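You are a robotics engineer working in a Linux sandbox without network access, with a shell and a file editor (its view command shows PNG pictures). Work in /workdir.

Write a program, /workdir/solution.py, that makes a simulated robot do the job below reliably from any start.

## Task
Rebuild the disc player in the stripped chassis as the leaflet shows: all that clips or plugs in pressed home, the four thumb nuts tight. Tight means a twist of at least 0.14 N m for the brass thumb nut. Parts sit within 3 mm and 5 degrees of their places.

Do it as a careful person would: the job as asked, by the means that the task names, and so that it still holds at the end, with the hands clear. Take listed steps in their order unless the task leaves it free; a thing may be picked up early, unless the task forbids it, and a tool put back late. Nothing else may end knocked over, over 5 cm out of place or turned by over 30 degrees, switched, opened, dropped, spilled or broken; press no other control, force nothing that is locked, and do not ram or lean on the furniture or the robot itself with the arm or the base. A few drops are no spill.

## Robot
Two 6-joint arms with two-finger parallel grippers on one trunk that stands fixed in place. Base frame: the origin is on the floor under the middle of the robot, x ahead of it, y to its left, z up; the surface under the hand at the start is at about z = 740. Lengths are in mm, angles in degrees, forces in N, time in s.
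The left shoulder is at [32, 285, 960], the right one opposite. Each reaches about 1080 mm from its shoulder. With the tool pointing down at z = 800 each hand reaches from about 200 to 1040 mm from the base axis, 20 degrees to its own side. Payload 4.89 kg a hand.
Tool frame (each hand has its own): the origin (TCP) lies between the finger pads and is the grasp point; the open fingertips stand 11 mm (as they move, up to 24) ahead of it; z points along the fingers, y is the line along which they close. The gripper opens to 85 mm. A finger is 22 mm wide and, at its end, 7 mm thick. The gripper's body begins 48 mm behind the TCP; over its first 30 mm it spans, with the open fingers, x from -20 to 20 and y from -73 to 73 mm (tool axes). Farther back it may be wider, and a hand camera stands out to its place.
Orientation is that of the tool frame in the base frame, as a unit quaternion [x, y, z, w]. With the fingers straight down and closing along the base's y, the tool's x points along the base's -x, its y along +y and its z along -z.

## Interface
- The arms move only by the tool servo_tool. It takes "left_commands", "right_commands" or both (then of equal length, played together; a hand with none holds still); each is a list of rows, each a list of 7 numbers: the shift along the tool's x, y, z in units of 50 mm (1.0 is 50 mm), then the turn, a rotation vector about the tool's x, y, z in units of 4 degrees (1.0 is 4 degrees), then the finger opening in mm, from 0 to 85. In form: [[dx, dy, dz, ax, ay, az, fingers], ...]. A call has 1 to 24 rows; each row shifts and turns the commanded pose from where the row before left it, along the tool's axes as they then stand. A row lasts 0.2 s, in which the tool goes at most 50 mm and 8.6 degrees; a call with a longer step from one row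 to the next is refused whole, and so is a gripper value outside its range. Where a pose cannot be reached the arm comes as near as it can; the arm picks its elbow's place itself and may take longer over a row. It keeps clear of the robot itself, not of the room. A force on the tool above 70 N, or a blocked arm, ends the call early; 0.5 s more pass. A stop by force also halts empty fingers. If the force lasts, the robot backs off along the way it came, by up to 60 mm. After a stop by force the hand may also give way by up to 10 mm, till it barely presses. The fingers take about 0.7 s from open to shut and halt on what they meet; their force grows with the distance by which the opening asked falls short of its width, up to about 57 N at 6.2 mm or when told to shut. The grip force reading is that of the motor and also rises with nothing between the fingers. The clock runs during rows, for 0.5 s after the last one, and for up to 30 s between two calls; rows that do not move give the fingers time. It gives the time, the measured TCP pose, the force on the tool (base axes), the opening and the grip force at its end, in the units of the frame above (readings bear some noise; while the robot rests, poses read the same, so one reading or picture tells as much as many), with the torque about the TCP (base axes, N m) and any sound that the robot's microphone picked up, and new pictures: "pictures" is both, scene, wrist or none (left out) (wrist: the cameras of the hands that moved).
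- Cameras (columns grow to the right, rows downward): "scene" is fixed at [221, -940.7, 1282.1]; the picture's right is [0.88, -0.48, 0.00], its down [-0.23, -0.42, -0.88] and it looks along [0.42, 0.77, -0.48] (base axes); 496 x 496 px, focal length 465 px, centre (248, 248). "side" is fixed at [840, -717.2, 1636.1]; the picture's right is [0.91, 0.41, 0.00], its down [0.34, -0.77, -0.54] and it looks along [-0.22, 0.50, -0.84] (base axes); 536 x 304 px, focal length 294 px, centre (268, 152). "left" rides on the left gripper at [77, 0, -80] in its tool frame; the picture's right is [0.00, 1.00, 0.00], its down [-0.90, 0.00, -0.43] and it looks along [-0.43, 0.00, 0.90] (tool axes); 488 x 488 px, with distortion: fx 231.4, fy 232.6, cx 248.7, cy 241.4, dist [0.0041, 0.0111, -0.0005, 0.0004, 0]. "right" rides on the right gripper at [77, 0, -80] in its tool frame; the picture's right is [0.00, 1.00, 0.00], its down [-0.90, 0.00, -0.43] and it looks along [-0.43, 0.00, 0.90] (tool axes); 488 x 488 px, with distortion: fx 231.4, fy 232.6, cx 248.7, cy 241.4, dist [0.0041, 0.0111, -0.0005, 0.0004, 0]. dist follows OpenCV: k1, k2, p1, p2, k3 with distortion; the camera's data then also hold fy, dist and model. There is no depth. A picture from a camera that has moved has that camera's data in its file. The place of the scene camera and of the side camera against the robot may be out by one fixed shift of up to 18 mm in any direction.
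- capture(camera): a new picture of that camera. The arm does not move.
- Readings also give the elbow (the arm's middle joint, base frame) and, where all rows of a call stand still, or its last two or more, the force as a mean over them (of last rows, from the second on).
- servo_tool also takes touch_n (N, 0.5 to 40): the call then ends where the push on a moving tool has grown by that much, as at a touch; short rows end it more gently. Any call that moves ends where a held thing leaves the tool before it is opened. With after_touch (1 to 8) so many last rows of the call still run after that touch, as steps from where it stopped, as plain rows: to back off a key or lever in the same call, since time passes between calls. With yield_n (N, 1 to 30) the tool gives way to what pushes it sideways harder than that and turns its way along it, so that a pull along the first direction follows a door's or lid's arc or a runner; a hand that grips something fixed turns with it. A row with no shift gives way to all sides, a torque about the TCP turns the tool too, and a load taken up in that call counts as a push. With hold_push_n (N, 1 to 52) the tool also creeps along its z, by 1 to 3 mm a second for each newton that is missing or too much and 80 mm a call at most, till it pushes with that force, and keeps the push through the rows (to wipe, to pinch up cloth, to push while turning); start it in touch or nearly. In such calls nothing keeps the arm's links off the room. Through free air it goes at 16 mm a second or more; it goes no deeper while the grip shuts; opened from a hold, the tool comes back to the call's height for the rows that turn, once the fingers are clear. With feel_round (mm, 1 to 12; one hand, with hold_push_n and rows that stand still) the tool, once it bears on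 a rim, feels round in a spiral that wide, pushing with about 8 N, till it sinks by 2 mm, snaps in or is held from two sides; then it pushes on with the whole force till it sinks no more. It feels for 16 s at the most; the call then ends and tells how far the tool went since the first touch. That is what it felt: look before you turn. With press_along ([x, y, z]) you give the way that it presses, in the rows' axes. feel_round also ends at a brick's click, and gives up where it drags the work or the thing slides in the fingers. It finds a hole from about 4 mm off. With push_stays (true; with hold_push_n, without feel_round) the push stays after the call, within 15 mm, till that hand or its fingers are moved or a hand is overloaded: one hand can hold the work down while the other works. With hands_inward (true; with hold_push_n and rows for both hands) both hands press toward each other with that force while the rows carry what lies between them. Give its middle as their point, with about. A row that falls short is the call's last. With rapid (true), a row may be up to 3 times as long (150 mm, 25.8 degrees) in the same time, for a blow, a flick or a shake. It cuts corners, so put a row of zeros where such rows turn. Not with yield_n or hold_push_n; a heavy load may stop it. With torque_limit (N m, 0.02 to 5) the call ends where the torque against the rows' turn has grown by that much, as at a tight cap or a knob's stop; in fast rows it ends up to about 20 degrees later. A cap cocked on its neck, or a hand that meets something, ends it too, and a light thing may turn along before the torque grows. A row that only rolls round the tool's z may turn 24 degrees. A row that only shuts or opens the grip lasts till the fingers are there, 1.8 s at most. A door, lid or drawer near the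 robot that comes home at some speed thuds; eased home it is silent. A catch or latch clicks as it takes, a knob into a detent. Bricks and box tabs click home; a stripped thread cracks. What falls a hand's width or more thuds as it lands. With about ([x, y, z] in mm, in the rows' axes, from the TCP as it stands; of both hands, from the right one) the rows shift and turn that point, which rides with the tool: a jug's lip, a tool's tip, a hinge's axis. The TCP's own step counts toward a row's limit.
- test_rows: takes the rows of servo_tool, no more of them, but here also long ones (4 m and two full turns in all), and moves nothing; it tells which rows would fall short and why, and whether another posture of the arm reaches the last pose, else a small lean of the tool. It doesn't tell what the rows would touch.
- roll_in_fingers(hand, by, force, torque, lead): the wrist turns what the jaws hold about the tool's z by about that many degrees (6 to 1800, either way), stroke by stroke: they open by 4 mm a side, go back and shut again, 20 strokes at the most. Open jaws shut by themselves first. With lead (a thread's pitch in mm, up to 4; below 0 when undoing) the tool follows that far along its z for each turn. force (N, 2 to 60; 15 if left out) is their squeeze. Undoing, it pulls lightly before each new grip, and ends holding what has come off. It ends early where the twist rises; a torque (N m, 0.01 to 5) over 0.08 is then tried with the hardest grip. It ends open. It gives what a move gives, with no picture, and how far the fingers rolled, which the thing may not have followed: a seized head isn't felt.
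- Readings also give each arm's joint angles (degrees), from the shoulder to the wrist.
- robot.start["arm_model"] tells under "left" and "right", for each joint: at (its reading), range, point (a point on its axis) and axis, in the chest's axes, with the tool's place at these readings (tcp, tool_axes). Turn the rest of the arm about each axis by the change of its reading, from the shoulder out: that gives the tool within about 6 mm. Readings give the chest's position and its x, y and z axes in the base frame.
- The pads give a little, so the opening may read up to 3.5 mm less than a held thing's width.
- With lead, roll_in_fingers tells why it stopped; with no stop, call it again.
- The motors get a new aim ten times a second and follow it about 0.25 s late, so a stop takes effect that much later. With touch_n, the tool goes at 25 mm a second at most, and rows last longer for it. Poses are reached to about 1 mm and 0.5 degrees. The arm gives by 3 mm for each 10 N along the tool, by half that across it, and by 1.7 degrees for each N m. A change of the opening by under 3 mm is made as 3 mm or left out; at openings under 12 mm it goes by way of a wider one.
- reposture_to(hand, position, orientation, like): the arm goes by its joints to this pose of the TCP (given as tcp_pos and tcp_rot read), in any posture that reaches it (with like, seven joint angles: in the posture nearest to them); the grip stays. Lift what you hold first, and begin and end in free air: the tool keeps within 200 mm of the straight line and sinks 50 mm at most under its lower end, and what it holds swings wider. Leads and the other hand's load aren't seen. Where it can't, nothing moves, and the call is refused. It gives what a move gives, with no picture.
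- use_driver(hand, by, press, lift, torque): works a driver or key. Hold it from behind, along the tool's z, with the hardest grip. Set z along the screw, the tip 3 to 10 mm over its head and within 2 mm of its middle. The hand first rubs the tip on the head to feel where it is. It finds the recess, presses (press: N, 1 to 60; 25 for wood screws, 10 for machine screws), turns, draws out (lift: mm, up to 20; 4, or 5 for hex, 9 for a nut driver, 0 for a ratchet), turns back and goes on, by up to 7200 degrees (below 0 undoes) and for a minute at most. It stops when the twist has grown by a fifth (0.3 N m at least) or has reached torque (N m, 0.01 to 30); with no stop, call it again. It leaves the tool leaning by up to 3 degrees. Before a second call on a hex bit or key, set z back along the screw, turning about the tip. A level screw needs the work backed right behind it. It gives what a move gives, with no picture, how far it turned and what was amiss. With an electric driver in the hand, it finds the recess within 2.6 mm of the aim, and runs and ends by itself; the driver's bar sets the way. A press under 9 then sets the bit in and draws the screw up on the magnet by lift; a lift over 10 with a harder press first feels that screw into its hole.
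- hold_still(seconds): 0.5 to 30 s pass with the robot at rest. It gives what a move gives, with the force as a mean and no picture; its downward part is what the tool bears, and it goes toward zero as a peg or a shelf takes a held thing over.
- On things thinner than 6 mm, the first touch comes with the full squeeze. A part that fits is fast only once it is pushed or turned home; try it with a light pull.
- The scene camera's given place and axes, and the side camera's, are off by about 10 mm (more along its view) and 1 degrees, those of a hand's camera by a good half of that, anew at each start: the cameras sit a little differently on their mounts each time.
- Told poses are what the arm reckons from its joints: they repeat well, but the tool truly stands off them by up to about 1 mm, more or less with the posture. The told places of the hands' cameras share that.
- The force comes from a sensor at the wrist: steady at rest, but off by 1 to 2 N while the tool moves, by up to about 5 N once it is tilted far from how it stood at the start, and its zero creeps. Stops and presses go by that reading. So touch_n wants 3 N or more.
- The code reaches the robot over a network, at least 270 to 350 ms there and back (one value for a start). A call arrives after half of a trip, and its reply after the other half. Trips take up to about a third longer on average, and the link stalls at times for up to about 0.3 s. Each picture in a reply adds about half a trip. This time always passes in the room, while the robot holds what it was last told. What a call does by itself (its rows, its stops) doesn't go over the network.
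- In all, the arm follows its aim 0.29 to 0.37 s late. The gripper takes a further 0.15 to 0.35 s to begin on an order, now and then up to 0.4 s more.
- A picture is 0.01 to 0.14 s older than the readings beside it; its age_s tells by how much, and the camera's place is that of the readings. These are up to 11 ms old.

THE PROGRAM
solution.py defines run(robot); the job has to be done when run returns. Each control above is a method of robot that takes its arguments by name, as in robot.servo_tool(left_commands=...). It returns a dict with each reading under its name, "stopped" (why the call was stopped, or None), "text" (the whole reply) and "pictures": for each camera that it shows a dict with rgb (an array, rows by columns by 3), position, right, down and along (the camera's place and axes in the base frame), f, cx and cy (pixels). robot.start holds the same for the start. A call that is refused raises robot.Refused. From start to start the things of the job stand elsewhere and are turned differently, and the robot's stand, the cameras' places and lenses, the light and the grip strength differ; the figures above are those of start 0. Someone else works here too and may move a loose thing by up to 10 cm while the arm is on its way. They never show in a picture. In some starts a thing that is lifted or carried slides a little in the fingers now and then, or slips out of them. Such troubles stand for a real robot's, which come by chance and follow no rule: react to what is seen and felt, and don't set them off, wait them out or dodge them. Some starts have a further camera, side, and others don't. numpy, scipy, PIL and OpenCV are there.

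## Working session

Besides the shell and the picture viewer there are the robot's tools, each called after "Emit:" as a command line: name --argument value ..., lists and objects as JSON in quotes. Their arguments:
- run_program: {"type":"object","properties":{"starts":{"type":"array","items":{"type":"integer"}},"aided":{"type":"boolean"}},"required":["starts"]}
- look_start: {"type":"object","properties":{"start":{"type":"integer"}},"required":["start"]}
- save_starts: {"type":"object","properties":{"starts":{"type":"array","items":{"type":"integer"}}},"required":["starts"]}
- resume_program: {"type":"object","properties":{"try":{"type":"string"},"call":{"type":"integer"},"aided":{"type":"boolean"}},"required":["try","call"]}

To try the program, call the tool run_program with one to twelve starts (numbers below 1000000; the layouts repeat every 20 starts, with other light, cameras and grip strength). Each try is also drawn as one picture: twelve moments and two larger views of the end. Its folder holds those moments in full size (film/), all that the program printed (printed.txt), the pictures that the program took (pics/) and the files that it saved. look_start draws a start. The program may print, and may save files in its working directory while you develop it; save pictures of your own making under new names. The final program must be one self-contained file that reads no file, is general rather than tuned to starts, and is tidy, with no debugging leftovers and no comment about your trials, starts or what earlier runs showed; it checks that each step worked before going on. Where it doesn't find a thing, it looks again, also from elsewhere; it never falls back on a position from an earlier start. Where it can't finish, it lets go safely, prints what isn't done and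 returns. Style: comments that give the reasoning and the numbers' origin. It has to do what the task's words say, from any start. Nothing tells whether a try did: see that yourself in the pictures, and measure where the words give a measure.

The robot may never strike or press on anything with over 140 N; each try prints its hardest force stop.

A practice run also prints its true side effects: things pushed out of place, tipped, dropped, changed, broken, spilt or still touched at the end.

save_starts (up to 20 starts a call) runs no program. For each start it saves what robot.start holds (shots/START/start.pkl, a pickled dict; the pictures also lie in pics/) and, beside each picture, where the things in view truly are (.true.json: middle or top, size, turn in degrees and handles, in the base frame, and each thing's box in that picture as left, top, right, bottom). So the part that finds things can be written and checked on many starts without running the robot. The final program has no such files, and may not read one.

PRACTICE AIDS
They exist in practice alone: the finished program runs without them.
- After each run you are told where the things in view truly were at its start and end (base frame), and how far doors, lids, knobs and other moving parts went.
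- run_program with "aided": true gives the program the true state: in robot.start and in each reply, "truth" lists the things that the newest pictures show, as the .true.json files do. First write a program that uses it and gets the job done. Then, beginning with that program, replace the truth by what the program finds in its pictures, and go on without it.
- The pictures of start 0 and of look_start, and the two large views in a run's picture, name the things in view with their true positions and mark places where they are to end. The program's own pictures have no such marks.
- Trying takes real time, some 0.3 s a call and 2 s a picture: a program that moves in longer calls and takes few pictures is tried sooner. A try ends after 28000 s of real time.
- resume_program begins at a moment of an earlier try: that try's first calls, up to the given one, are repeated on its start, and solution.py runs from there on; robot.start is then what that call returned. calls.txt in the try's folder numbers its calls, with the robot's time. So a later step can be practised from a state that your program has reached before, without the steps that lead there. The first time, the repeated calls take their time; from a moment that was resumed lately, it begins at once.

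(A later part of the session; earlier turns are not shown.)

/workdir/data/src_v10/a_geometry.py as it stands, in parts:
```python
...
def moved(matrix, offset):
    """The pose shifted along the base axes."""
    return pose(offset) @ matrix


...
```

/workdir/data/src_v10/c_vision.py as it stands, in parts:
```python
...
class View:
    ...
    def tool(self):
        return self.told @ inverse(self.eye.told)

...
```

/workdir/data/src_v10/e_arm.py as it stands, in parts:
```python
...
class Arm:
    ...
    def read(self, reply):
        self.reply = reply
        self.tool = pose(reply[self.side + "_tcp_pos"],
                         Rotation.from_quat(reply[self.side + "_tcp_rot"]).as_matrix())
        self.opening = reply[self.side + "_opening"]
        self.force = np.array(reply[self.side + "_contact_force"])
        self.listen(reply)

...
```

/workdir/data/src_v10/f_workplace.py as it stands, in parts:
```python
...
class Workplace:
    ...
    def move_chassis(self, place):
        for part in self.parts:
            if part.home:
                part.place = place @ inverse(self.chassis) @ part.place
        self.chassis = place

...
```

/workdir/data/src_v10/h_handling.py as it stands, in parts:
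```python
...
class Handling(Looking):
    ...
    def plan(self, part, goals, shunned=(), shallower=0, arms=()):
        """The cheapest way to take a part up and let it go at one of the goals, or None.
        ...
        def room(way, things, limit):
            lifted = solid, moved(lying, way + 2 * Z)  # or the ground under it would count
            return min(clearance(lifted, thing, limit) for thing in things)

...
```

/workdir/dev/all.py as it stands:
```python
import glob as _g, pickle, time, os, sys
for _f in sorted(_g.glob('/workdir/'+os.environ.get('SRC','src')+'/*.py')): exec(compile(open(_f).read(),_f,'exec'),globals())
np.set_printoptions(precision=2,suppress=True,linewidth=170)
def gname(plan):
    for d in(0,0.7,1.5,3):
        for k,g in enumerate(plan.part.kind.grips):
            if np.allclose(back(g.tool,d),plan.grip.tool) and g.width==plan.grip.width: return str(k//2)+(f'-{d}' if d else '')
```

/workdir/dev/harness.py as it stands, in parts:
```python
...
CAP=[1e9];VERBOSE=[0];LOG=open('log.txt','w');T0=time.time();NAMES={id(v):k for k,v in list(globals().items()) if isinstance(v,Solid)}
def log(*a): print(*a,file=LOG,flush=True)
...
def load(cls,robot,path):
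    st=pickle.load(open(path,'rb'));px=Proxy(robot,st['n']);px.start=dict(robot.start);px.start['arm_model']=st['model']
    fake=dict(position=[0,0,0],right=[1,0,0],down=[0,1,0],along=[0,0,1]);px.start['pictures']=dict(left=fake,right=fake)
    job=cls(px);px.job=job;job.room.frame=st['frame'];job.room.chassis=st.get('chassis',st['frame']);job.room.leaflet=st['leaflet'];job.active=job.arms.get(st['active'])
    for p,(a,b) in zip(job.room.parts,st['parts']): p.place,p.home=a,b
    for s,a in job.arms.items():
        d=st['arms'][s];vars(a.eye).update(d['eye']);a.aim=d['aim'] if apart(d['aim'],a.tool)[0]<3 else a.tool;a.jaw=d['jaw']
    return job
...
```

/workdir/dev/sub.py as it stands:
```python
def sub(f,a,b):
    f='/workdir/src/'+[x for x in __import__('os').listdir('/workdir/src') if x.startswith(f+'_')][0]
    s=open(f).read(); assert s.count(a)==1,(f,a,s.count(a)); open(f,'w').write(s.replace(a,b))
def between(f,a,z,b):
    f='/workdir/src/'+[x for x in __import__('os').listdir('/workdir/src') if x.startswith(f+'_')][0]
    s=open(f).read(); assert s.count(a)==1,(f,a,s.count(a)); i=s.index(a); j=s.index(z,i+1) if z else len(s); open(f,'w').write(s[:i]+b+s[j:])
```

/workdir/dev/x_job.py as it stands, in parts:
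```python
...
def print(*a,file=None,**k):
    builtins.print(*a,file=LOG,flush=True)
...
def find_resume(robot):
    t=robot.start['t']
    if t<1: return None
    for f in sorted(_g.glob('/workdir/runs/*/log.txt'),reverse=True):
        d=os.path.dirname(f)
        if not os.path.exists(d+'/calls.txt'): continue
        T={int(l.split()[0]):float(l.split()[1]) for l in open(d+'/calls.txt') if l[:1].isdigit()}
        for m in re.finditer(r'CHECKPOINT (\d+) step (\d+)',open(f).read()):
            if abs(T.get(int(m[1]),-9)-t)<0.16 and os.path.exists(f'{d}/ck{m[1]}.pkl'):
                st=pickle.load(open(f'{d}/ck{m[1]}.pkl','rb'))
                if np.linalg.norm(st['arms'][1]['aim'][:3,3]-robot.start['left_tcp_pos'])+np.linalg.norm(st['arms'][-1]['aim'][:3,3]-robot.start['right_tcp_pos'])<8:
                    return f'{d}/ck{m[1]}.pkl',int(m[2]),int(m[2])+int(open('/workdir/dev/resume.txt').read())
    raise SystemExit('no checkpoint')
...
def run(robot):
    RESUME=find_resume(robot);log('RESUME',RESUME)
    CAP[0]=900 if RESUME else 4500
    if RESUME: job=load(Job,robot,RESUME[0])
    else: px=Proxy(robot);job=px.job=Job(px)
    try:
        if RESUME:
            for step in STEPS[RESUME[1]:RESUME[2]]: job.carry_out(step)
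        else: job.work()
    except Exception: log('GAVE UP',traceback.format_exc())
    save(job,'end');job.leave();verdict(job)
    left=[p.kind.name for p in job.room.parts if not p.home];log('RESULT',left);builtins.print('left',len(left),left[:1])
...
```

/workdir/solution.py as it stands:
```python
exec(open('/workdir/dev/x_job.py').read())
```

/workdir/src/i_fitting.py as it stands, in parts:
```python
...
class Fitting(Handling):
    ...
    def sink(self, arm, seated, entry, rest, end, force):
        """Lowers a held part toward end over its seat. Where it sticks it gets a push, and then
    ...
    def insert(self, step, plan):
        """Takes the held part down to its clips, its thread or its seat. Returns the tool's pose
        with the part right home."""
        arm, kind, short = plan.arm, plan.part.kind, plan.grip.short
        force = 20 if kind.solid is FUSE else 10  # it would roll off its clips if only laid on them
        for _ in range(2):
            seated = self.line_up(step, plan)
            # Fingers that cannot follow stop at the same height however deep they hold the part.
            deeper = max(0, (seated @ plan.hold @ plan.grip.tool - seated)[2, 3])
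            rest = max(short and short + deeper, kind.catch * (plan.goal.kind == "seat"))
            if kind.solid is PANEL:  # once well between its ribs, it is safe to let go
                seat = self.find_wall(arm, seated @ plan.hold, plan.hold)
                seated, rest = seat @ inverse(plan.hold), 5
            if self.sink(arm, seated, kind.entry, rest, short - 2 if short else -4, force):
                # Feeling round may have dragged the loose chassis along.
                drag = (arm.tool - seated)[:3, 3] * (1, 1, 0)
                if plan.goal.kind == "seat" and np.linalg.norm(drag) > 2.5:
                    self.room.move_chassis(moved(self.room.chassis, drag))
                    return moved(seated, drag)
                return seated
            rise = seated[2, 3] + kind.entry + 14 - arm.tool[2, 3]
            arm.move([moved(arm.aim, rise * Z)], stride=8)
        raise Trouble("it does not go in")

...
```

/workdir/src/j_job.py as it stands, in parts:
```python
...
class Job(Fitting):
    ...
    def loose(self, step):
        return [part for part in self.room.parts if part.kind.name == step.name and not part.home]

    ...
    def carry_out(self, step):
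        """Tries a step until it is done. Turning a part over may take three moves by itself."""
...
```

```bash
cd /workdir && cat src/b_models.py | sed -n 1,144p; grep -n "BRIDGE" -A6 src/bb_kinds.py
```

```text
# ---------------------------------------------------------------------------------------------
# The hand, the workplace and the parts. Sizes that the task does not give were measured in
# the hand cameras' pictures, to about 0.3 mm.
# ---------------------------------------------------------------------------------------------

def fingertip(opening):
    """How far the fingertips stand ahead of the TCP: 11 mm when open, and more as their
    57.5 mm links swing in."""
    return np.sqrt(57.5 ** 2 - (opening / 2 - 5.7) ** 2) - 33


def pads(opening):
    """The finger pads, true enough to measure by: rubber on a pale core, with round corners."""
    face, tip, pieces = opening / 2, fingertip(opening), []
    for material, span in (("rubber", (face, face + 1.3)), ("core", (face + 1.3, face + 6.5))):
        pieces += (box(material, (-11, 11), span, (tip - 37.5, tip - 4.5))
                   + box(material, (-6.5, 6.5), span, (tip - 37.5, tip))
                   + mirrored(rod(material, (6.5, tip - 4.5), 9, span, axis=1), axis=0))
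    return Solid(mirrored(pieces))


@functools.cache
def hand(opening):
    """The room that the hand takes up, in the tool frame; opening in whole millimetres."""
    face, tip = opening / 2, fingertip(opening)
    finger = (box("", (-11, 11), (face, face + 7), (tip - 38, tip))
              + box("", (-8, 8), (face + 7, face + 13), (tip - 40, tip - 4))
              + box("", (-15, 15), (face, face + 31), (tip - 60, tip - 39))
              + box("", (-20, 20), (0, face + 31), (-70, -47))
              + box("", (-20, 20), (0, 60 + opening / 6), (-105, min(tip - 75, -55))))
    return Solid(mirrored(finger) + rod("", (0, 0), 78, (-200, -84))
                 + box("", (-58, -30), (-20, 20), (-127, -76))  # connector
                 + box("", (30, 70), (-7, 7), (-127, -97))  # the camera's stalk
                 + box("", (63, 100), (-15, 15), (-118, -76)))  # the camera


# The player's frame: origin on the mat under the middle of the chassis, x toward the rear
# wall, y toward the mains board. Each part's own frame lies as the part does in the player.
BENCH, MAT_THICKNESS, FLOOR = 740, 8, 15
DECKS = FLOOR, 24.5, 34  # where a dropped part may lie in the chassis: floor, boards, drive
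MAT = np.array([[-115, -440], [205, 440]])
STUDS = [(64, 64), (64, -48), (-48, 64), (-48, -48)]
POSTS = [*itertools.product((-46, 50), (-91, -165)), *itertools.product((-50, 52), (111, 165))]


def peg(centre, diameter, base, shoulder, top):
    """A post with a snap peg on it."""
    return (rod("white", centre, diameter, (base, shoulder))
            + rod("white", centre, 3.5, (shoulder, top)))


CHASSIS = Solid(
    box("steel", (-100, 100), across(361), (11.5, FLOOR))
    + mirrored(box("steel", (-100, 100), (178.1, 180.5), (FLOOR, 59))
               + box("steel", (-100, -96.7), (169, 178.1), (FLOOR, 45.3))  # the panel's ribs
               + box("steel", (-85.6, -82), (169, 178.1), (FLOOR, 45.3)))
    + box("steel", (97.6, 100), (-180.5, 122.5), (FLOOR, 59))  # the rear wall and its notch
    + box("steel", (97.6, 100), (122.5, 153.7), (FLOOR, 28.8))
    + box("steel", (97.6, 100), (153.7, 180.5), (FLOOR, 59))
    + sum((peg(centre, 8, FLOOR, 22.5, 29) for centre in POSTS), [])
    + sum((rod("metal", centre, 5, (FLOOR, 44)) for centre in STUDS), [])
    + sum((box("black", x, y, (FLOOR, 35.4)) for x in ((-74.5, -71.25), (-68.75, -65.5))
           for y in ((-73, -62), (-170, -159))), []))  # the display's guides

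# The workplace is furnished round the chassis: mat, bench, wall, shelf, the foam holders that
# the parts come in, and the leaflet on its stand, which is an A3 sheet that leans back.
GROUND = Solid(box("mat", *MAT.T, (-MAT_THICKNESS, 0))
               + box("wood", (-385, 420), (-900, 550), (-60, -MAT_THICKNESS)))
FURNITURE = Solid(box("", (415, 600), (-900, 900), (-60, 900))
                  + box("", (-1100, -96), (622, 900), (-60, 900)))
SHEET = Solid(box("paper", (0, 0.3), across(420), (0, 297)))
LEAFLET = Solid(box("paper", (-1, 12), across(422), (-6, 300))
                + box("paper", (12, 150), across(422), (-6, 200)))
LEAFLET_PLACE = shift(220, 0, -3) @ turn(Y, 30)
HOLDERS = Solid(
    box("pink", (67, 104), (-316, -308), (0, 8))  # for the tuner
    + sum((box("pink", x, y, (0, 20)) for x in ((144, 152), (154, 162))  # the display
           for y in ((-420, -410), (-334, -324))), [])
    + sum((box("pink", x, y, (0, 12)) for x in ((143.7, 151.7), (162.3, 170.3))  # the panel
           for y in ((-100, -80), (160, 180))), [])
    + sum((box("pink", x, y, (0, top))  # and the fuse
           for x, top in (((172, 176.5), 13), ((176.5, 183.5), 8), ((183.5, 188), 13))
           for y in ((275.5, 280.5), (299.5, 304.5))), []))


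def eyelets(xs, y):
    return mirrored(sum((disc("pad", (x, y), 8.8, 1.6) + disc("hole", (x, y), 4.5, 1.6)
                         for x in xs), []))


DECODER = Solid(
    box("green", across(130), across(88), (0, 1.6)) + eyelets((-58, 38), 37)
    + rod("navy", (0, 0), 20, (1.6, 27.6)) + disc("metal", (0, 0), 15.3, 27.6)  # capacitor
    + box("black", (-50, -26), (-11, 15), (1.6, 4.6))  # chip
    + peg((-38, 24), 7, 1.6, 4.4, 11.3) + peg((-38, -20), 7, 1.6, 4.4, 11.3)
    + box("black", (-12, 24.7), (-34.9, -27.1), (1.6, 9.3))  # the tuner's socket
    + box("black", (50.3, 63.3), (-28, 36), (1.6, 15.7)))  # jacks
MAINS = Solid(
    box("brown", across(130), across(68), (0, 1.6)) + eyelets((-58, 44), 27)
    + box("yellow", (-9.8, 17.6), across(25.6), (1.6, 27))  # transformer
    + box("black", (-1, 9), across(26.2), (1.6, 27.3))
    + rod("black", (47, 0), 19.5, (1.6, 21.6)) + disc("metal", (47, 0), 15, 21.6)  # capacitor
    + mirrored(box("metal", (-44.7, -35.3), (10.4, 17.2), (1.6, 13.7))))  # fuse clips
SWITCH = Solid(
    mirrored(box("black", (1.7, 5.25), across(37.8), (0, 27.8)), axis=0)  # flanges
    + box("black", across(10.5), across(30), (0, 27.8))
    + box("black", (-19.6, -5.25), across(23.6), (0, 23.6))
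    + box("red", (5.25, 7.4), across(15.8), (8, 21)))  # rocker
FUSE = Solid(rod("white", (0, 0), 5.6, (-10, 10), axis=1)
             + mirrored(rod("metal", (0, 0), 5.9, (10, 16), axis=1)))
TUNER = Solid(
    box("metal", across(42), across(11.6), (0, 26.6))
    + sum((box("metal", x, across(2), (-6.6, 0)) for x in ((-15, 3), (8.5, 15.5))), [])  # tongues
    + rod("brass", (0, 18), 7.7, (21, 30), axis=0))  # aerial socket
COOLER = Solid(
    box("metal", across(28), across(54), (0, 2.8)) + mirrored(disc("hole", (0, 22), 4.5, 2.8))
    + sum((box("metal", across(28), np.add(across(1.5), 4.75 * k), (2.8, 21))  # fins
           for k in range(-3, 4)), []))
DAMPER = Solid(rod("blue", (0, 0), 15.6, (0.2, 11.8)) + rod("hole", (0, 0), 4.8, (0.18, 11.82)))
DRIVE = Solid(
    box("black", across(136), across(136), (0, 7))
    + mirrored(mirrored(disc("hole", (56, 56), 6, 7)), axis=0)
    + rod("black", (0, 0), 23.7, (7, 17)) + rod("black", (0, 0), 28.3, (17, 21))  # motor, turntable
    + rod("brass", (0, 0), 12, (21, 23)) + rod("white", (-34, 30), 27, (7, 8.2))  # hub, gear
    + box("metal", (26, 52), across(26), (7, 14))  # laser
    + box("metal", (-68, -64), across(75.4), (7, 14.7))  # bar
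    + mirrored(rod("black", (0, 62), 9.8, (7, 23.5)) + rod("black", (0, 62), 3.5, (23.5, 31))))
NUT = Solid(rod("brass", (0, 0), 19.2, (3.5, 12.7))  # wheel
            + rod("brass", (0, 0), 11.5, (0, 3.5))  # boss
            + rod("hole", (0, 0), 5, (-0.02, 12.72)))
BRIDGE = Solid(
    box("black", across(23.6), across(138), (0, 4)) + mirrored(disc("hole", (0, 62), 4.6, 4))
    + mirrored(box("black", (9.6, 11.8), across(107.5), (4, 8)), axis=0)  # ribs
    + rod("black", (0, 0), 31.8, (4, 14))  # boss
    + disc("white", (0, 0), 21.7, 14) + disc("black", (0, 0), 5.8, 14))
DISPLAY = Solid(box("blue", across(1.6), across(100), (0, 36))
                + box("glass", (-8.6, -0.8), across(71.6), (12, 32.3)))
BUTTONS = [(y, 24.3) for y in (93, 106, 119, 146)]
PANEL = Solid(
    box("black", across(10), across(355), (0, 46))
    + box("slot", (-5.02, -4.5), (-53.6, 69.6), (24.4, 35.6))  # for the disc
    + box("slot", (-5.02, -4.5), (-157, -75), (15.3, 37))  # for the display
    + sum((rod("button", centre, 10.5, (-5.02, -4.5), axis=0) for centre in BUTTONS), []))
HOLDER_OF = {TUNER: shift(85.5, -312, 8), DISPLAY: shift(153, -372, 0), PANEL: shift(157, 40, 0)}
135:    Kind("clamp bridge", BRIDGE, -1, [(LEVEL, 180)],
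136-         grips((0, 0, 5), [X], 31.8) + grips((0, 0, 9), ALL_ROUND, 31.8, cost=0.7)
137-         + turning_grips((5.5, 0, 8.8), [Y], 31.8, (0.3, 0, -1)),
138-         entry=7.5, catch=2.5, top=((0, 0, 14), ALL_ROUND), twins=[HALF_TURN], leans=(8, 18, 30)),
139-    Kind("cooler", COOLER, -1, [(LEVEL, 180), (turn(Y, 90), 360)],
140-         grips((0, 0, 9), [Y], 30) + grips((0, 0, 9), [X], 28, cost=0.5)
141-         + turning_grips((0, 0, 11), [Y], 30, (0.36, 0, -1))
```

```bash
cd /workdir && python3 - <<'E'
exec(open('dev/sub.py').read())
sub('i','''            if self.sink(arm, seated, kind.entry, rest, short - 2 if short else -4, force):
                # Feeling round may have dragged the loose chassis along.
                drag = (arm.tool - seated)[:3, 3] * (1, 1, 0)
                if plan.goal.kind == "seat" and np.linalg.norm(drag) > 2.5:
                    self.room.move_chassis(moved(self.room.chassis, drag))
                    return moved(seated, drag)
                return seated
''','''            if self.sink(arm, seated, kind.entry, rest, short - 2 if short else -4, force):
                drag = (arm.tool - seated)[:3, 3] * (1, 1, 0)
                if plan.goal.kind != "seat" or np.linalg.norm(drag) < 2.5:
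                    return seated
                # Feeling round has dragged the loose chassis along, or has let the narrow bridge
                # down beside a peg.
                if kind.solid is not BRIDGE:
                    self.room.move_chassis(moved(self.room.chassis, drag))
                    return moved(seated, drag)
''')
E
python3 dev/lint.py; ls dev/patch.py; grep -n "CHECKPOINT" runs/044_start1{58,60,54,50,51,56}/log.txt | grep -E "step 1[67]"; grep -h SEED runs/044_start1{58,60,54,50,51,56,59}/log.txt
```

```text
unused in_the_chassis {'relief'}
unused askew {'relief'}
runs/044_start158/log.txt:778:CHECKPOINT 512 step 16 display real 3285 cpu 150
runs/044_start158/log.txt:832:CHECKPOINT 552 step 17 front panel real 3403 cpu 170
runs/044_start160/log.txt:722:CHECKPOINT 486 step 16 display real 3320 cpu 222
runs/044_start160/log.txt:815:CHECKPOINT 547 step 17 front panel real 3522 cpu 249
runs/044_start154/log.txt:750:CHECKPOINT 493 step 16 display real 3503 cpu 141
runs/044_start154/log.txt:823:CHECKPOINT 539 step 17 front panel real 3687 cpu 163
runs/044_start150/log.txt:723:CHECKPOINT 484 step 16 display real 3259 cpu 126
runs/044_start150/log.txt:795:CHECKPOINT 574 step 17 front panel real 4358 cpu 451
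runs/044_start151/log.txt:749:CHECKPOINT 488 step 16 display real 3319 cpu 161
runs/044_start151/log.txt:802:CHECKPOINT 564 step 17 front panel real 4382 cpu 477
runs/044_start156/log.txt:1206:CHECKPOINT 841 step 16 display real 4663 cpu 541
SEED 41284
SEED 43492
SEED 58497
SEED 36877
SEED 38234
SEED 14489
SEED 8887ls: cannot access 'dev/patch.py': No such file or directory
```

```bash
cd /workdir && grep -n "CHECKPOINT.* end" runs/044_start1{58,60,54,50,51,56,59}/log.txt; python3 - <<'E'
s=open('dev/x_job.py').read()
s=s.replace("re.finditer(r'CHECKPOINT (\\d+) step (\\d+)',open(f).read())","re.finditer(r'CHECKPOINT (\\d+) (?:step (\\d+)|end)',open(f).read())")
s=s.replace("return f'{d}/ck{m[1]}.pkl',int(m[2]),int(m[2])+int(open('/workdir/dev/resume.txt').read())","n=[int(x) for x in open('/workdir/dev/resume.txt').read().split()];k=n[1] if len(n)>1 else int(m[2]);return f'{d}/ck{m[1]}.pkl',k,k+n[0]")
s=s.replace("for step in STEPS[RESUME[1]:RESUME[2]]: job.carry_out(step)","for step in STEPS[RESUME[1]:RESUME[2]]:\n                if job.loose(step): job.carry_out(step)")
s=s.replace("CAP[0]=900 if RESUME","CAP[0]=1500 if RESUME")
open('dev/x_job.py','w').write(s)
E
echo "2 16" > dev/resume.txt; grep -n "RESUME\|resume" dev/x_job.py | cut -c1-200; cat dev/harness.py; for n in 158 160 154 156; do tail -5 runs/044_start$n/log.txt | cut -c1-200; done
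```

```text
runs/044_start158/log.txt:877:CHECKPOINT 619 end real 4417 cpu 460
runs/044_start160/log.txt:861:CHECKPOINT 614 end real 4543 cpu 551
runs/044_start154/log.txt:889:CHECKPOINT 623 end real 4699 cpu 483
runs/044_start150/log.txt:848:CHECKPOINT 627 end real 4570 cpu 483
runs/044_start151/log.txt:855:CHECKPOINT 617 end real 4558 cpu 506
runs/044_start156/log.txt:1329:CHECKPOINT 981 end real 5584 cpu 994
runs/044_start159/log.txt:959:CHECKPOINT 734 end real 5103 cpu 741
1:# the whole job with logging; RESUME = (checkpoint path, first step) to go on from a checkpoint
29:def find_resume(robot):
40:                    n=[int(x) for x in open('/workdir/dev/resume.txt').read().split()];k=n[1] if len(n)>1 else int(m[2]);return f'{d}/ck{m[1]}.pkl',k,k+n[0]
56:    RESUME=find_resume(robot);log('RESUME',RESUME)
57:    CAP[0]=1500 if RESUME else 4500
58:    if RESUME: job=load(Job,robot,RESUME[0])
61:        if RESUME:
62:            for step in STEPS[RESUME[1]:RESUME[2]]:
# development only: logs calls and fits, saves checkpoints
exec(open('/workdir/dev/all.py').read())
import re,traceback,copy
CAP=[1e9];VERBOSE=[0];LOG=open('log.txt','w');T0=time.time();NAMES={id(v):k for k,v in list(globals().items()) if isinstance(v,Solid)}
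def log(*a): print(*a,file=LOG,flush=True)
def r1(x,n=1): return str(np.round(np.asarray(x,float),n).tolist()).replace(' ','')
class Proxy:
    def __init__(s,robot,n=0): s.r=robot;s.n=n;s.start=robot.start;s.Refused=robot.Refused;s.job=None;s.truth={};s.last=[];s.jaw=0
    def __getattr__(s,name):
        f=getattr(s.r,name)
        def g(**k):
            s.n+=1
            if time.time()-T0>CAP[0]: CAP[0]+=300;raise Stuck('dev time cap')
            try: r=f(**k)
            except Exception as e: log(s.n,name,'REFUSED',e);raise
            s.last=r.get('truth') or s.last
            h=k.get('hand') or ('left' if 'left_commands' in k else 'right' if 'right_commands' in k else None)
            if h and (VERBOSE[0] or r['stopped'] or 'heard' in r['text'] or len(k)>2 or name!='servo_tool' or 'reach' in r['text'] or abs(k[h+'_commands'][-1][6]-s.jaw)>1):
                s.jaw=k[h+'_commands'][-1][6] if name=='servo_tool' else -9
                rows=k.get(h+'_commands');o={a:b for a,b in k.items() if a not in(h+'_commands','pictures','hand','press_along')}
                txt=' | '.join(l for l in r['text'].split('\n') if not re.match(r'(t|left[_ ][\w \']*|right[_ ][\w \']*|chest \w+|picture.*|truth|stops so far|hardest press[^:]*):',l) and l.strip())
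                F=s.job.room.frame if s.job else np.eye(4)
                log(f"  {s.n} t{r['t']:.0f} {h[0]}",name if not rows else f'{len(rows)}r j{rows[-1][6]:.0f}',o or '','@',r1(apply(inverse(F),r[h+'_tcp_pos'])),'F',r1(r[h+'_contact_force']),'M',r1(r[h+'_moment'],2),'o',r[h+'_opening'],r[h+'_finger_force'],re.sub(r'stopped in row (\d+) \(\w+ hand\):',r'r\1',txt)[:500].replace('the force on the tool changed by as much as was asked; the commanded pose now lies on the row\'s line, as far along as the tool got','TOUCH'))
            return r
        return g
_fit=fit;SHOW=[0];NPIC=[0]
def fit(solid,place,views,freedom,things=(),reach=12):
    p,w=_fit(solid,place,views,freedom,things,reach)
    if SHOW[0]:
        NPIC[0]+=1;c=pose(solid.centre)
        log(f'    fit#{NPIC[0]}',NAMES.get(id(solid)),len(views),'v d',r1(apply(p,solid.centre)-apply(place,solid.centre),2),r1(step_of(p@inverse(place))[3:]),f'w {w:.2f}')
        pickle.dump((NAMES.get(id(solid)),place,p,freedom,[(NAMES.get(id(a)),b) for a,b in things],[dict(vars(v),smooth=None,cache=None,eye=vars(v.eye).copy(),rgb=cv2.imencode('.png',v.rgb)[1]) for v in views]),open(f'fit{NPIC[0]}.pkl','wb'))
    return p,w
def quiet(f):
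    def g(*a,**k):
        old=SHOW[0];SHOW[0]=0
        try: return f(*a,**k)
        finally: SHOW[0]=old
    return g
search=quiet(search);find_chassis=quiet(find_chassis);find_leaflet=quiet(find_leaflet)
def save(job,tag):
    n=job.robot.n
    st=dict(n=n,frame=job.room.frame,chassis=job.room.chassis,leaflet=job.room.leaflet,parts=[(p.place,p.home) for p in job.room.parts],active=job.active and job.active.sign,
      arms={s:dict(eye=vars(a.eye).copy(),aim=a.aim,jaw=a.jaw,root=a.root,limits=a.limits) for s,a in job.arms.items()},model=job.robot.start['arm_model'],extra={k:v for k,v in vars(job).items() if k not in('robot','room','arms','active')} and None)
    pickle.dump(st,open(f'ck{n}.pkl','wb'));log('CHECKPOINT',n,tag,f'real {time.time()-T0:.0f} cpu {time.process_time():.0f}')
def load(cls,robot,path):
    st=pickle.load(open(path,'rb'));px=Proxy(robot,st['n']);px.start=dict(robot.start);px.start['arm_model']=st['model']
    fake=dict(position=[0,0,0],right=[1,0,0],down=[0,1,0],along=[0,0,1]);px.start['pictures']=dict(left=fake,right=fake)
    job=cls(px);px.job=job;job.room.frame=st['frame'];job.room.chassis=st.get('chassis',st['frame']);job.room.leaflet=st['leaflet'];job.active=job.arms.get(st['active'])
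    for p,(a,b) in zip(job.room.parts,st['parts']): p.place,p.home=a,b
    for s,a in job.arms.items():
        d=st['arms'][s];vars(a.eye).update(d['eye']);a.aim=d['aim'] if apart(d['aim'],a.tool)[0]<3 else a.tool;a.jaw=d['jaw']
    return job
def parts(job):
    for p in job.room.parts: log('   ',p.kind.name,p.place is not None and (r1(apply(inverse(job.room.frame)@p.place,p.kind.solid.centre)),'tilt',round(angle(p.place[:3,2],Z))),p.home)
def traced(cls,name,check=False):
    f=getattr(cls,name)
    def g(self,*a,**k):
        if check: save(self,name+' '+' '.join(str(getattr(getattr(x,'kind',x),'name',x))[:40] for x in a[:1]))
        else: log('>',name,*[getattr(getattr(x,'kind',x),'name','') for x in a])
        try: return f(self,*a,**k)
        except Trouble as e:
            if not hasattr(e,'told'): log('! TROUBLE',name,e);e.told=1
            raise
    setattr(cls,name,g)
PLAN front panel None
GAVE UP step front panel dev time cap
CHECKPOINT 619 end real 4417 cpu 460
TRUE {'black front panel': '[230.0,39.0,-23.0]'} unseen ['grey clamp bridge']
RESULT ['front panel']
PLAN front panel None
GAVE UP step front panel dev time cap
CHECKPOINT 614 end real 4543 cpu 551
TRUE {'black front panel': '[223.0,22.0,-26.0]'} unseen []
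RESULT ['front panel']
PLAN front panel None
GAVE UP step front panel dev time cap
CHECKPOINT 623 end real 4699 cpu 483
TRUE {'black front panel': '[162.0,7.0,17.0]'} unseen []
RESULT ['front panel']
<run_path>.Stuck: it was not found, or cannot be taken as it lies

CHECKPOINT 981 end real 5584 cpu 994
TRUE {'blue display board': '[-11.0,107.0,-13.0]', 'black front panel': '[249.0,39.0,-15.0]', 'finned cooler': '[118.0,-248.0,-28.0]', 'tuner module': '[55.0,-174.0,-35.0]'} unseen ['blue rubber dampe
RESULT ['tuner', 'cooler', 'display', 'front panel']
```

Emit:
resume_program --try "044_start158" --call 619 --aided true

```text
start 158: the program crashed; ended at 2477 s after 0 calls; force stops 0; side effects: none; picture: runs/050_start158/film.png
truly, at the start (base frame, mm): stripped player chassis middle [627.0, -25.0, 777.0], turned -90.0 degrees; mains switch block middle [846.0, 357.0, 759.0], turned -48.0 degrees; blue rubber damper middle [449.0, 173.0, 746.0], turned 16.0 degrees; blue rubber damper middle [458.0, 367.0, 746.0], turned 30.0 degrees; blue rubber damper middle [636.0, 406.0, 754.0], turned 125.0 degrees; blue rubber damper middle [693.0, 423.0, 749.0], turned 173.0 degrees; black disc drive middle [597.0, 260.0, 764.0], turned -90.0 degrees; blue display board middle [816.0, -419.0, 753.0], turned 125.0 degrees; black front panel middle [784.0, 15.0, 771.0], turned -90.0 degrees; brown mains board middle [734.0, 265.0, 762.0], turned 0.0 degrees; green decoder board middle [547.0, -277.0, 762.0], turned 83.0 degrees; white ceramic fuse middle [680.0, 401.0, 751.0], turned 177.0 degrees; finned cooler middle [708.0, -390.0, 758.0], turned -150.0 degrees; tuner module middle [642.0, -374.0, 754.0], turned -146.0 degrees; brass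 thumb nut middle [558.0, -402.0, 754.0], turned -127.0 degrees; brass thumb nut middle [661.0, -477.0, 749.0], turned -175.0 degrees
truly, at the end (base frame, mm): stripped player chassis middle [626.0, -25.0, 777.0], turned -90.0 degrees; mains switch block middle [718.0, 112.0, 791.0], turned -90.0 degrees; blue rubber damper middle [690.0, 39.0, 769.0], turned 29.0 degrees; blue rubber damper middle [578.0, 39.0, 769.0], turned -13.0 degrees; blue rubber damper middle [690.0, -73.0, 769.0], turned 112.0 degrees; blue rubber damper middle [578.0, -73.0, 769.0], turned 66.0 degrees; black disc drive middle [633.0, -17.0, 791.0], turned -90.0 degrees; blue display board middle [552.0, -141.0, 781.0], turned -90.0 degrees; black front panel middle [765.0, 14.0, 763.0], turned -89.0 degrees; brown mains board middle [634.0, 113.0, 785.0], turned -90.0 degrees; green decoder board middle [641.0, -153.0, 785.0], turned -90.0 degrees; white ceramic fuse middle [594.0, 113.0, 782.0], turned 90.0 degrees; finned cooler middle [600.0, -151.0, 786.0], turned -90.0 degrees; tuner module middle [649.0, -184.0, 790.0], turned -90.0 degrees; brass thumb nut middle [578.0, -73.0, 788.0], turned 20.0 degrees; brass thumb nut middle [578.0, 39.0, 788.0], turned -71.0 degrees
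Traceback (most recent call last):
  File "<string>", line 66, in run
  File "/workdir/src/j_job.py", line 151, in leave
    self.park(arm)
    ~~~~~~~~~^^^^^
  File "/workdir/src/g_looking.py", line 48, in park
    self.travel(arm, shift(400, arm.sign * 330, 1000) @ DOWN)
    ~~~~~~~~~~~^^^^^^^^^^^^^^^^^^^^^^^^^^^^^^^^^^^^^^^^^^^^^^
  File "/workdir/src/g_looking.py", line 36, in travel
    arrived = arm.move(way, jaw, rest=1, look=look)
  File "/workdir/src/e_arm.py", line 128, in move
    self.read(self.robot.servo_tool(**commands, pictures=pictures, **options))
              ~~~~~~~~~~~~~~~~~~~~~^^^^^^^^^^^^^^^^^^^^^^^^^^^^^^^^^^^^^^^^^^
  File "<string>", line 13, in g
<run_path>.Stuck: dev time cap
```

Emit:
resume_program --try "044_start150" --call 574 --aided true

```text
start 150: the program crashed; ended at 2403 s after 0 calls; force stops 0; side effects: none; picture: runs/051_start150/film.png
truly, at the start (base frame, mm): stripped player chassis middle [727.0, -75.0, 777.0], turned -90.0 degrees; mains switch block middle [840.0, 347.0, 762.0], turned 78.0 degrees; blue rubber damper middle [604.0, 134.0, 746.0], turned -65.0 degrees; blue rubber damper middle [502.0, 119.0, 746.0], turned -77.0 degrees; blue rubber damper middle [913.0, 161.0, 754.0], turned -34.0 degrees; blue rubber damper middle [900.0, 373.0, 747.0], turned 2.0 degrees; black disc drive middle [697.0, 210.0, 764.0], turned -90.0 degrees; blue display board middle [874.0, -296.0, 753.0], turned -84.0 degrees; black front panel middle [884.0, -35.0, 771.0], turned -90.0 degrees; brown mains board middle [834.0, 215.0, 762.0], turned 0.0 degrees; green decoder board middle [700.0, -337.0, 762.0], turned -90.0 degrees; white ceramic fuse middle [897.0, 290.0, 751.0], turned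 -2.0 degrees; finned cooler middle [814.0, -313.0, 758.0], turned -90.0 degrees; tuner module middle [759.0, -405.0, 754.0], turned 165.0 degrees; brass thumb nut middle [786.0, -442.0, 754.0], turned 105.0 degrees; brass thumb nut middle [604.0, -506.0, 748.0], turned -124.0 degrees
truly, at the end (base frame, mm): stripped player chassis middle [727.0, -75.0, 777.0], turned -90.0 degrees; mains switch block middle [820.0, 63.0, 791.0], turned -90.0 degrees; blue rubber damper middle [679.0, -11.0, 769.0], turned -97.0 degrees; blue rubber damper middle [791.0, -11.0, 769.0], turned -68.0 degrees; blue rubber damper middle [791.0, -123.0, 769.0], turned -33.0 degrees; blue rubber damper middle [679.0, -123.0, 769.0], turned 68.0 degrees; black disc drive middle [735.0, -67.0, 791.0], turned -90.0 degrees; blue display board middle [671.0, -262.0, 764.0], turned 0.0 degrees; black front panel middle [884.0, -35.0, 771.0], turned -90.0 degrees; brown mains board middle [735.0, 63.0, 785.0], turned -90.0 degrees; green decoder board middle [742.0, -203.0, 785.0], turned -90.0 degrees; white ceramic fuse middle [695.0, 63.0, 782.0], turned -90.0 degrees; finned cooler middle [701.0, -201.0, 786.0], turned -90.0 degrees; tuner module middle [750.0, -234.0, 790.0], turned -90.0 degrees; brass thumb nut middle [791.0, -11.0, 788.0], turned 139.0 degrees; brass thumb nut middle [679.0, -123.0, 788.0], turned -155.0 degrees
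no checkpoint
```

```bash
cd /workdir; cut -c1-200 runs/050_start158/log.txt | head -30; cat runs/051_start150/log.txt | head; grep -E "^(57[2-6]) " runs/044_start150/calls.txt | cut -c1-200; head -3 runs/051_start150/calls.txt
```

```text
RESUME ('/workdir/runs/044_start158/ck619.pkl', 16, 18)
CHECKPOINT 619 step 17 front panel real 2765 cpu 2
PLAN front panel None
GAVE UP Traceback (most recent call last):
  File "<string>", line 63, in run
  File "<string>", line 27, in co
  File "/workdir/src/j_job.py", line 125, in carry_out
    plan = self.choose(step, shunned) or self.look_anew(step, shunned, searches)
                                         ~~~~~~~~~~~~~~^^^^^^^^^^^^^^^^^^^^^^^^^
  File "/workdir/src/j_job.py", line 105, in look_anew
    look()
    ~~~~^^
  File "<string>", line 14, in g
  File "/workdir/src/g_looking.py", line 153, in look_along
    self.find(parts, self.sweep(self.arms[side], height, 35), AREAS[side], True)
                     ~~~~~~~~~~^^^^^^^^^^^^^^^^^^^^^^^^^^^^^
  File "/workdir/src/g_looking.py", line 115, in sweep
    return self.look_at(arm, self.room.frame[:3, 3],
           ~~~~~~~~~~~~^^^^^^^^^^^^^^^^^^^^^^^^^^^^^
                        [(x + offset, arm.sign * (y - offset)) for x, y in stations], height)
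                        ^^^^^^^^^^^^^^^^^^^^^^^^^^^^^^^^^^^^^^^^^^^^^^^^^^^^^^^^^^^^^^^^^^^^^
  File "/workdir/src/g_looking.py", line 70, in look_at
    views = [self.look_from(arm, (x + dx, y + dy, height), tilt=tilt) for dx, dy in offsets]
             ~~~~~~~~~~~~~~^^^^^^^^^^^^^^^^^^^^^^^^^^^^^^^^^^^^^^^^^^
  File "/workdir/src/g_looking.py", line 63, in look_from
    self.travel(arm, tool, jaw, look=True)
    ~~~~~~~~~~~^^^^^^^^^^^^^^^^^^^^^^^^^^^
  File "/workdir/src/g_looking.py", line 36, in travel
    arrived = arm.move(way, jaw, rest=1, look=look)
  File "/workdir/src/e_arm.py", line 128, in move
572 2366.4 s servo_tool
573 2399.0 s servo_tool
574 2402.5 s servo_tool
575 2404.5 s servo_tool
576 2409.9 s servo_tool
1 2.1 s servo_tool
2 4.0 s servo_tool
3 9.7 s servo_tool
```

```bash
cd /workdir && python3 - <<'E'
import pickle,numpy as np
st=pickle.load(open('runs/044_start150/ck574.pkl','rb'));print([st['arms'][s]['aim'][:3,3] for s in (1,-1)],[p for p in st['parts'] if not p[1]])
s=open('dev/x_job.py').read()
s=s.replace("    RESUME=find_resume(robot);log('RESUME',RESUME)\n    CAP[0]=1500 if RESUME else 4500","    log('START',robot.start['t'],robot.start['left_tcp_pos'],robot.start['right_tcp_pos']);RESUME=find_resume(robot);log('RESUME',RESUME)\n    CAP[0]=time.time()-T0+1200 if RESUME else 4500")
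s=s.replace("robot.start['right_tcp_pos'])<8","robot.start['right_tcp_pos'])<30").replace("-t)<0.16","-t)<0.6")
open('dev/x_job.py','w').write(s)
E
tail -3 runs/051_start150/calls.txt; ls runs/044_start150/ck*
```

```text
[array([ 400.,  330., 1000.]), array([ 400., -330., 1000.])] [(None, np.False_), (array([[ 9.99659152e-01, -3.55506308e-03, -2.58639031e-02,
         8.84568807e+02],
       [ 3.49063567e-03,  9.99990693e-01, -2.53573894e-03,
        -3.50843540e+01],
       [ 2.58726771e-02,  2.44459318e-03,  9.99662257e-01,
         7.48588498e+02],
       [ 0.00000000e+00,  0.00000000e+00,  0.00000000e+00,
         1.00000000e+00]]), False)]
572 2366.4 s servo_tool
573 2399.0 s servo_tool
574 2402.5 s servo_tool
runs/044_start150/ck100.pkl
runs/044_start150/ck125.pkl
runs/044_start150/ck191.pkl
runs/044_start150/ck209.pkl
runs/044_start150/ck233.pkl
runs/044_start150/ck246.pkl
runs/044_start150/ck262.pkl
runs/044_start150/ck30.pkl
runs/044_start150/ck307.pkl
runs/044_start150/ck324.pkl
runs/044_start150/ck348.pkl
runs/044_start150/ck382.pkl
runs/044_start150/ck402.pkl
runs/044_start150/ck455.pkl
runs/044_start150/ck484.pkl
runs/044_start150/ck574.pkl
runs/044_start150/ck61.pkl
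runs/044_start150/ck627.pkl
runs/044_start150/ck84.pkl
```

Emit:
resume_program --try "044_start150" --call 574 --aided true

```text
start 150: the program crashed; ended at 2403 s after 0 calls; force stops 0; side effects: none; picture: runs/052_start150/film.png
truly, at the start (base frame, mm): stripped player chassis middle [727.0, -75.0, 777.0], turned -90.0 degrees; mains switch block middle [840.0, 347.0, 762.0], turned 78.0 degrees; blue rubber damper middle [604.0, 134.0, 746.0], turned -65.0 degrees; blue rubber damper middle [502.0, 119.0, 746.0], turned -77.0 degrees; blue rubber damper middle [913.0, 161.0, 754.0], turned -34.0 degrees; blue rubber damper middle [900.0, 373.0, 747.0], turned 2.0 degrees; black disc drive middle [697.0, 210.0, 764.0], turned -90.0 degrees; blue display board middle [874.0, -296.0, 753.0], turned -84.0 degrees; black front panel middle [884.0, -35.0, 771.0], turned -90.0 degrees; brown mains board middle [834.0, 215.0, 762.0], turned 0.0 degrees; green decoder board middle [700.0, -337.0, 762.0], turned -90.0 degrees; white ceramic fuse middle [897.0, 290.0, 751.0], turned -2.0 degrees; finned cooler middle [814.0, -313.0, 758.0], turned -90.0 degrees; tuner module middle [759.0, -405.0, 754.0], turned 165.0 degrees; brass thumb nut middle [786.0, -442.0, 754.0], turned 105.0 degrees; brass thumb nut middle [604.0, -506.0, 748.0], turned -124.0 degrees
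truly, at the end (base frame, mm): stripped player chassis middle [727.0, -75.0, 777.0], turned -90.0 degrees; mains switch block middle [820.0, 63.0, 791.0], turned -90.0 degrees; blue rubber damper middle [679.0, -11.0, 769.0], turned -97.0 degrees; blue rubber damper middle [679.0, -123.0, 769.0], turned 68.0 degrees; black disc drive middle [735.0, -67.0, 791.0], turned -90.0 degrees; blue display board middle [671.0, -262.0, 764.0], turned 0.0 degrees; black front panel middle [884.0, -35.0, 771.0], turned -90.0 degrees; brown mains board middle [735.0, 63.0, 785.0], turned -90.0 degrees; green decoder board middle [742.0, -203.0, 785.0], turned -90.0 degrees; white ceramic fuse middle [695.0, 63.0, 782.0], turned -90.0 degrees; finned cooler middle [701.0, -201.0, 786.0], turned -90.0 degrees; tuner module middle [750.0, -234.0, 790.0], turned -90.0 degrees; brass thumb nut middle [791.0, -11.0, 788.0], turned 139.0 degrees; brass thumb nut middle [679.0, -123.0, 788.0], turned -155.0 degrees; brass thumb nut middle [679.0, -11.0, 788.0], turned 169.0 degrees; brass thumb nut middle [791.0, -123.0, 788.0], turned -45.0 degrees
no checkpoint
```

```bash
cd /workdir; cat runs/052_start150/log.txt | head; sed -n 29,42p dev/x_job.py; sed -n 785,797p runs/044_start150/log.txt | cut -c1-200; wc -l runs/044_start150/calls.txt; tail -2 runs/044_start150/calls.txt
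```

```text
START 2402.5 [399.1, 328.2, 999.1] [725.7, -138.1, 911.5]
def find_resume(robot):
    t=robot.start['t']
    if t<1: return None
    for f in sorted(_g.glob('/workdir/runs/*/log.txt'),reverse=True):
        d=os.path.dirname(f)
        if not os.path.exists(d+'/calls.txt'): continue
        T={int(l.split()[0]):float(l.split()[1]) for l in open(d+'/calls.txt') if l[:1].isdigit()}
        for m in re.finditer(r'CHECKPOINT (\d+) (?:step (\d+)|end)',open(f).read()):
            if abs(T.get(int(m[1]),-9)-t)<0.6 and os.path.exists(f'{d}/ck{m[1]}.pkl'):
                st=pickle.load(open(f'{d}/ck{m[1]}.pkl','rb'))
                if np.linalg.norm(st['arms'][1]['aim'][:3,3]-robot.start['left_tcp_pos'])+np.linalg.norm(st['arms'][-1]['aim'][:3,3]-robot.start['right_tcp_pos'])<30:
                    n=[int(x) for x in open('/workdir/dev/resume.txt').read().split()];k=n[1] if len(n)>1 else int(m[2]);return f'{d}/ck{m[1]}.pkl',k,k+n[0]
    raise SystemExit('no checkpoint')
REL={'mains switch block':[(92.5,138,791)],'brown mains board':[(8,138,785)],'green decoder board':[(15,-128,785)],'white ceramic fuse':[(-32,138,782)],'tuner module':[(23,-159,790)],'finned cooler':[(-26,-126,786)],'black disc drive':[(8,8,791)],'grey clamp bridge':[(8,8,806)],'blue display board':[(-74,-116,781)],'black front panel':[(-91,0,786)],'brass thumb nut':[(*s,788) for s in STUDS],'blue rubber damper':[(*s,769) for s in STUDS]}
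PLAN display None
   look_round [False]
TRUTH ['[-56.5,-187.1,16.4]']
PLAN display None
   look_round [False]
TRUTH ['[-56.5,-187.1,16.4]']
PLAN display None
   look_along [False]
PLAN display None
GAVE UP step display dev time cap
CHECKPOINT 574 step 17 front panel real 4358 cpu 451
PLAN front panel 2.1 right open 22 grip 0 -> seat from [157.0,39.2,24.0] z[-0.0,-0.0,1.0] x[1.0,0.0,0.0]
    fit#292 CHASSIS 2 v d [-0.17,-0.12,-0.05] [-0.0,-0.0,0.0] w 0.46
630 runs/044_start150/calls.txt
629 2558.3 s capture
630 2558.9 s capture
```

```bash
cd /workdir && python3 - <<'E'
s=open('dev/x_job.py').read()
s=s.replace("if np.linalg.norm(st['arms'][1]['aim'][:3,3]-robot.start['left_tcp_pos'])+np.linalg.norm(st['arms'][-1]['aim'][:3,3]-robot.start['right_tcp_pos'])<30:","if min(np.linalg.norm(st['arms'][1]['aim'][:3,3]-robot.start['left_tcp_pos']),np.linalg.norm(st['arms'][-1]['aim'][:3,3]-robot.start['right_tcp_pos']))<8:").replace("-t)<0.6","-t)<0.16")
s=s.replace("    if RESUME: job=load(Job,robot,RESUME[0])\n","    if RESUME:\n        job=load(Job,robot,RESUME[0])\n        job.active=job.active or next((a for a in job.arms.values() if a.tool[0,3]>420),None)\n")
open('dev/x_job.py','w').write(s)
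E
sed -n 1,60p src/g_looking.py
```

```text
# ---------------------------------------------------------------------------------------------
# Looking round: the chassis, the cameras' seats and the loose parts
# ---------------------------------------------------------------------------------------------

# Where loose parts are looked for, in the player's frame: left of the chassis, right, behind.
AREAS = {1: ((-340, 130), (300, 530)), -1: ((-340, -530), (300, -130)), 0: ((90, -280), (240, 320))}


def missing(parts):
    return [part for part in parts if part.place is None]


class Looking:
    def __init__(self, robot):
        self.robot, self.room = robot, Workplace()
        self.arms = {arm.sign: arm for arm in (Arm(robot, "left"), Arm(robot, "right"))}
        self.active = None

    def travel(self, arm, goal, jaw=None, load=None, but=(), look=False):
        """Takes an arm to a pose through free air. But for a handover, only one arm at a time is
        over the bench."""
        if self.active not in (None, arm) and not self.room.still_hands:
            self.park(self.active)
        self.active = arm
        opening = arm.opening if jaw is None else jaw
        if not all(self.room.sweeps_clear(each, arm.opening, opening) for each in (arm.aim, goal)):
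            self.travel(arm, self.room.aloft(arm, arm.aim, None, CRUISE))
            arm.move([], jaw, rest=1)
        way = self.room.route(arm, arm.aim, goal, min(opening, 85), self.room.things(but), load)
        if way is None:
            raise Trouble("no free way for the arm")
        if load:  # it comes down by feel, since things may have been moved
            arrived = (arm.move(way[:-1], stride=30)
                       and arm.move([goal], stride=5, rest=1, look=look, touch_n=12))
        else:
            arrived = arm.move(way, jaw, rest=1, look=look)
        if not arrived:
            raise Trouble("the arm was stopped on its way")

    def can_go(self, arm, tool, jaw, room):
        """Whether the empty hand has a way to this pose, and so much room round it there."""
        things = self.room.things()
        return (self.room.free(arm, tool, jaw, things, room)
                and self.room.route(arm, arm.aim, tool, jaw, things) is not None)

    def park(self, arm):
        self.active = None
        self.travel(arm, shift(400, arm.sign * 330, 1000) @ DOWN)
        self.active = None

    def look_from(self, arm, camera, yaw=0, tilt=12, jaw=85):
        """A view with the camera at or near this point of the player's frame, or None.

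        The camera looks 25 degrees toward the fingers, so a tool tilted by 12 degrees sees what
        lies under it best; where that is too far out, the tool leans the other way."""
        frame = self.room.frame
        options = itertools.product((0, -12, -24, -36), (0, -30, -60, -90, 30), (0, -30, -60, -90))
        for lean, dx, dy in sorted(options, key=lambda each: np.hypot(*each[1:]) - 2 * each[0]):
            tool = frame @ turn(Z, yaw) @ turn(Y, tilt + lean) @ DOWN
            spot = apply(frame, np.add(camera, (dx, arm.sign * dy, 0)))
```

Emit:
resume_program --try "044_start150" --call 574 --aided true

```text
start 150: the program ran to its end; ended at 3436 s after 149 calls; force stops 0; side effects: none; picture: runs/053_start150/film.png
truly, at the start (base frame, mm): stripped player chassis middle [727.0, -75.0, 777.0], turned -90.0 degrees; mains switch block middle [840.0, 347.0, 762.0], turned 78.0 degrees; blue rubber damper middle [604.0, 134.0, 746.0], turned -65.0 degrees; blue rubber damper middle [502.0, 119.0, 746.0], turned -77.0 degrees; blue rubber damper middle [913.0, 161.0, 754.0], turned -34.0 degrees; blue rubber damper middle [900.0, 373.0, 747.0], turned 2.0 degrees; black disc drive middle [697.0, 210.0, 764.0], turned -90.0 degrees; blue display board middle [874.0, -296.0, 753.0], turned -84.0 degrees; black front panel middle [884.0, -35.0, 771.0], turned -90.0 degrees; brown mains board middle [834.0, 215.0, 762.0], turned 0.0 degrees; green decoder board middle [700.0, -337.0, 762.0], turned -90.0 degrees; white ceramic fuse middle [897.0, 290.0, 751.0], turned -2.0 degrees; finned cooler middle [814.0, -313.0, 758.0], turned -90.0 degrees; tuner module middle [759.0, -405.0, 754.0], turned 165.0 degrees; brass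 thumb nut middle [786.0, -442.0, 754.0], turned 105.0 degrees; brass thumb nut middle [604.0, -506.0, 748.0], turned -124.0 degrees
truly, at the end (base frame, mm): stripped player chassis middle [727.0, -75.0, 777.0], turned -90.0 degrees; mains switch block middle [820.0, 63.0, 791.0], turned -90.0 degrees; blue rubber damper middle [679.0, -11.0, 769.0], turned -97.0 degrees; blue rubber damper middle [679.0, -123.0, 769.0], turned 68.0 degrees; black disc drive middle [735.0, -67.0, 791.0], turned -90.0 degrees; blue display board middle [671.0, -262.0, 764.0], turned 0.0 degrees; black front panel middle [884.0, -35.0, 771.0], turned -90.0 degrees; brown mains board middle [735.0, 63.0, 785.0], turned -90.0 degrees; green decoder board middle [742.0, -203.0, 785.0], turned -90.0 degrees; white ceramic fuse middle [695.0, 63.0, 782.0], turned -90.0 degrees; finned cooler middle [701.0, -201.0, 786.0], turned -90.0 degrees; tuner module middle [750.0, -234.0, 790.0], turned -90.0 degrees; brass thumb nut middle [791.0, -11.0, 788.0], turned 139.0 degrees; brass thumb nut middle [679.0, -123.0, 788.0], turned -155.0 degrees; brass thumb nut middle [679.0, -11.0, 788.0], turned 169.0 degrees; brass thumb nut middle [791.0, -123.0, 788.0], turned -45.0 degrees
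left 2 ['display']
```

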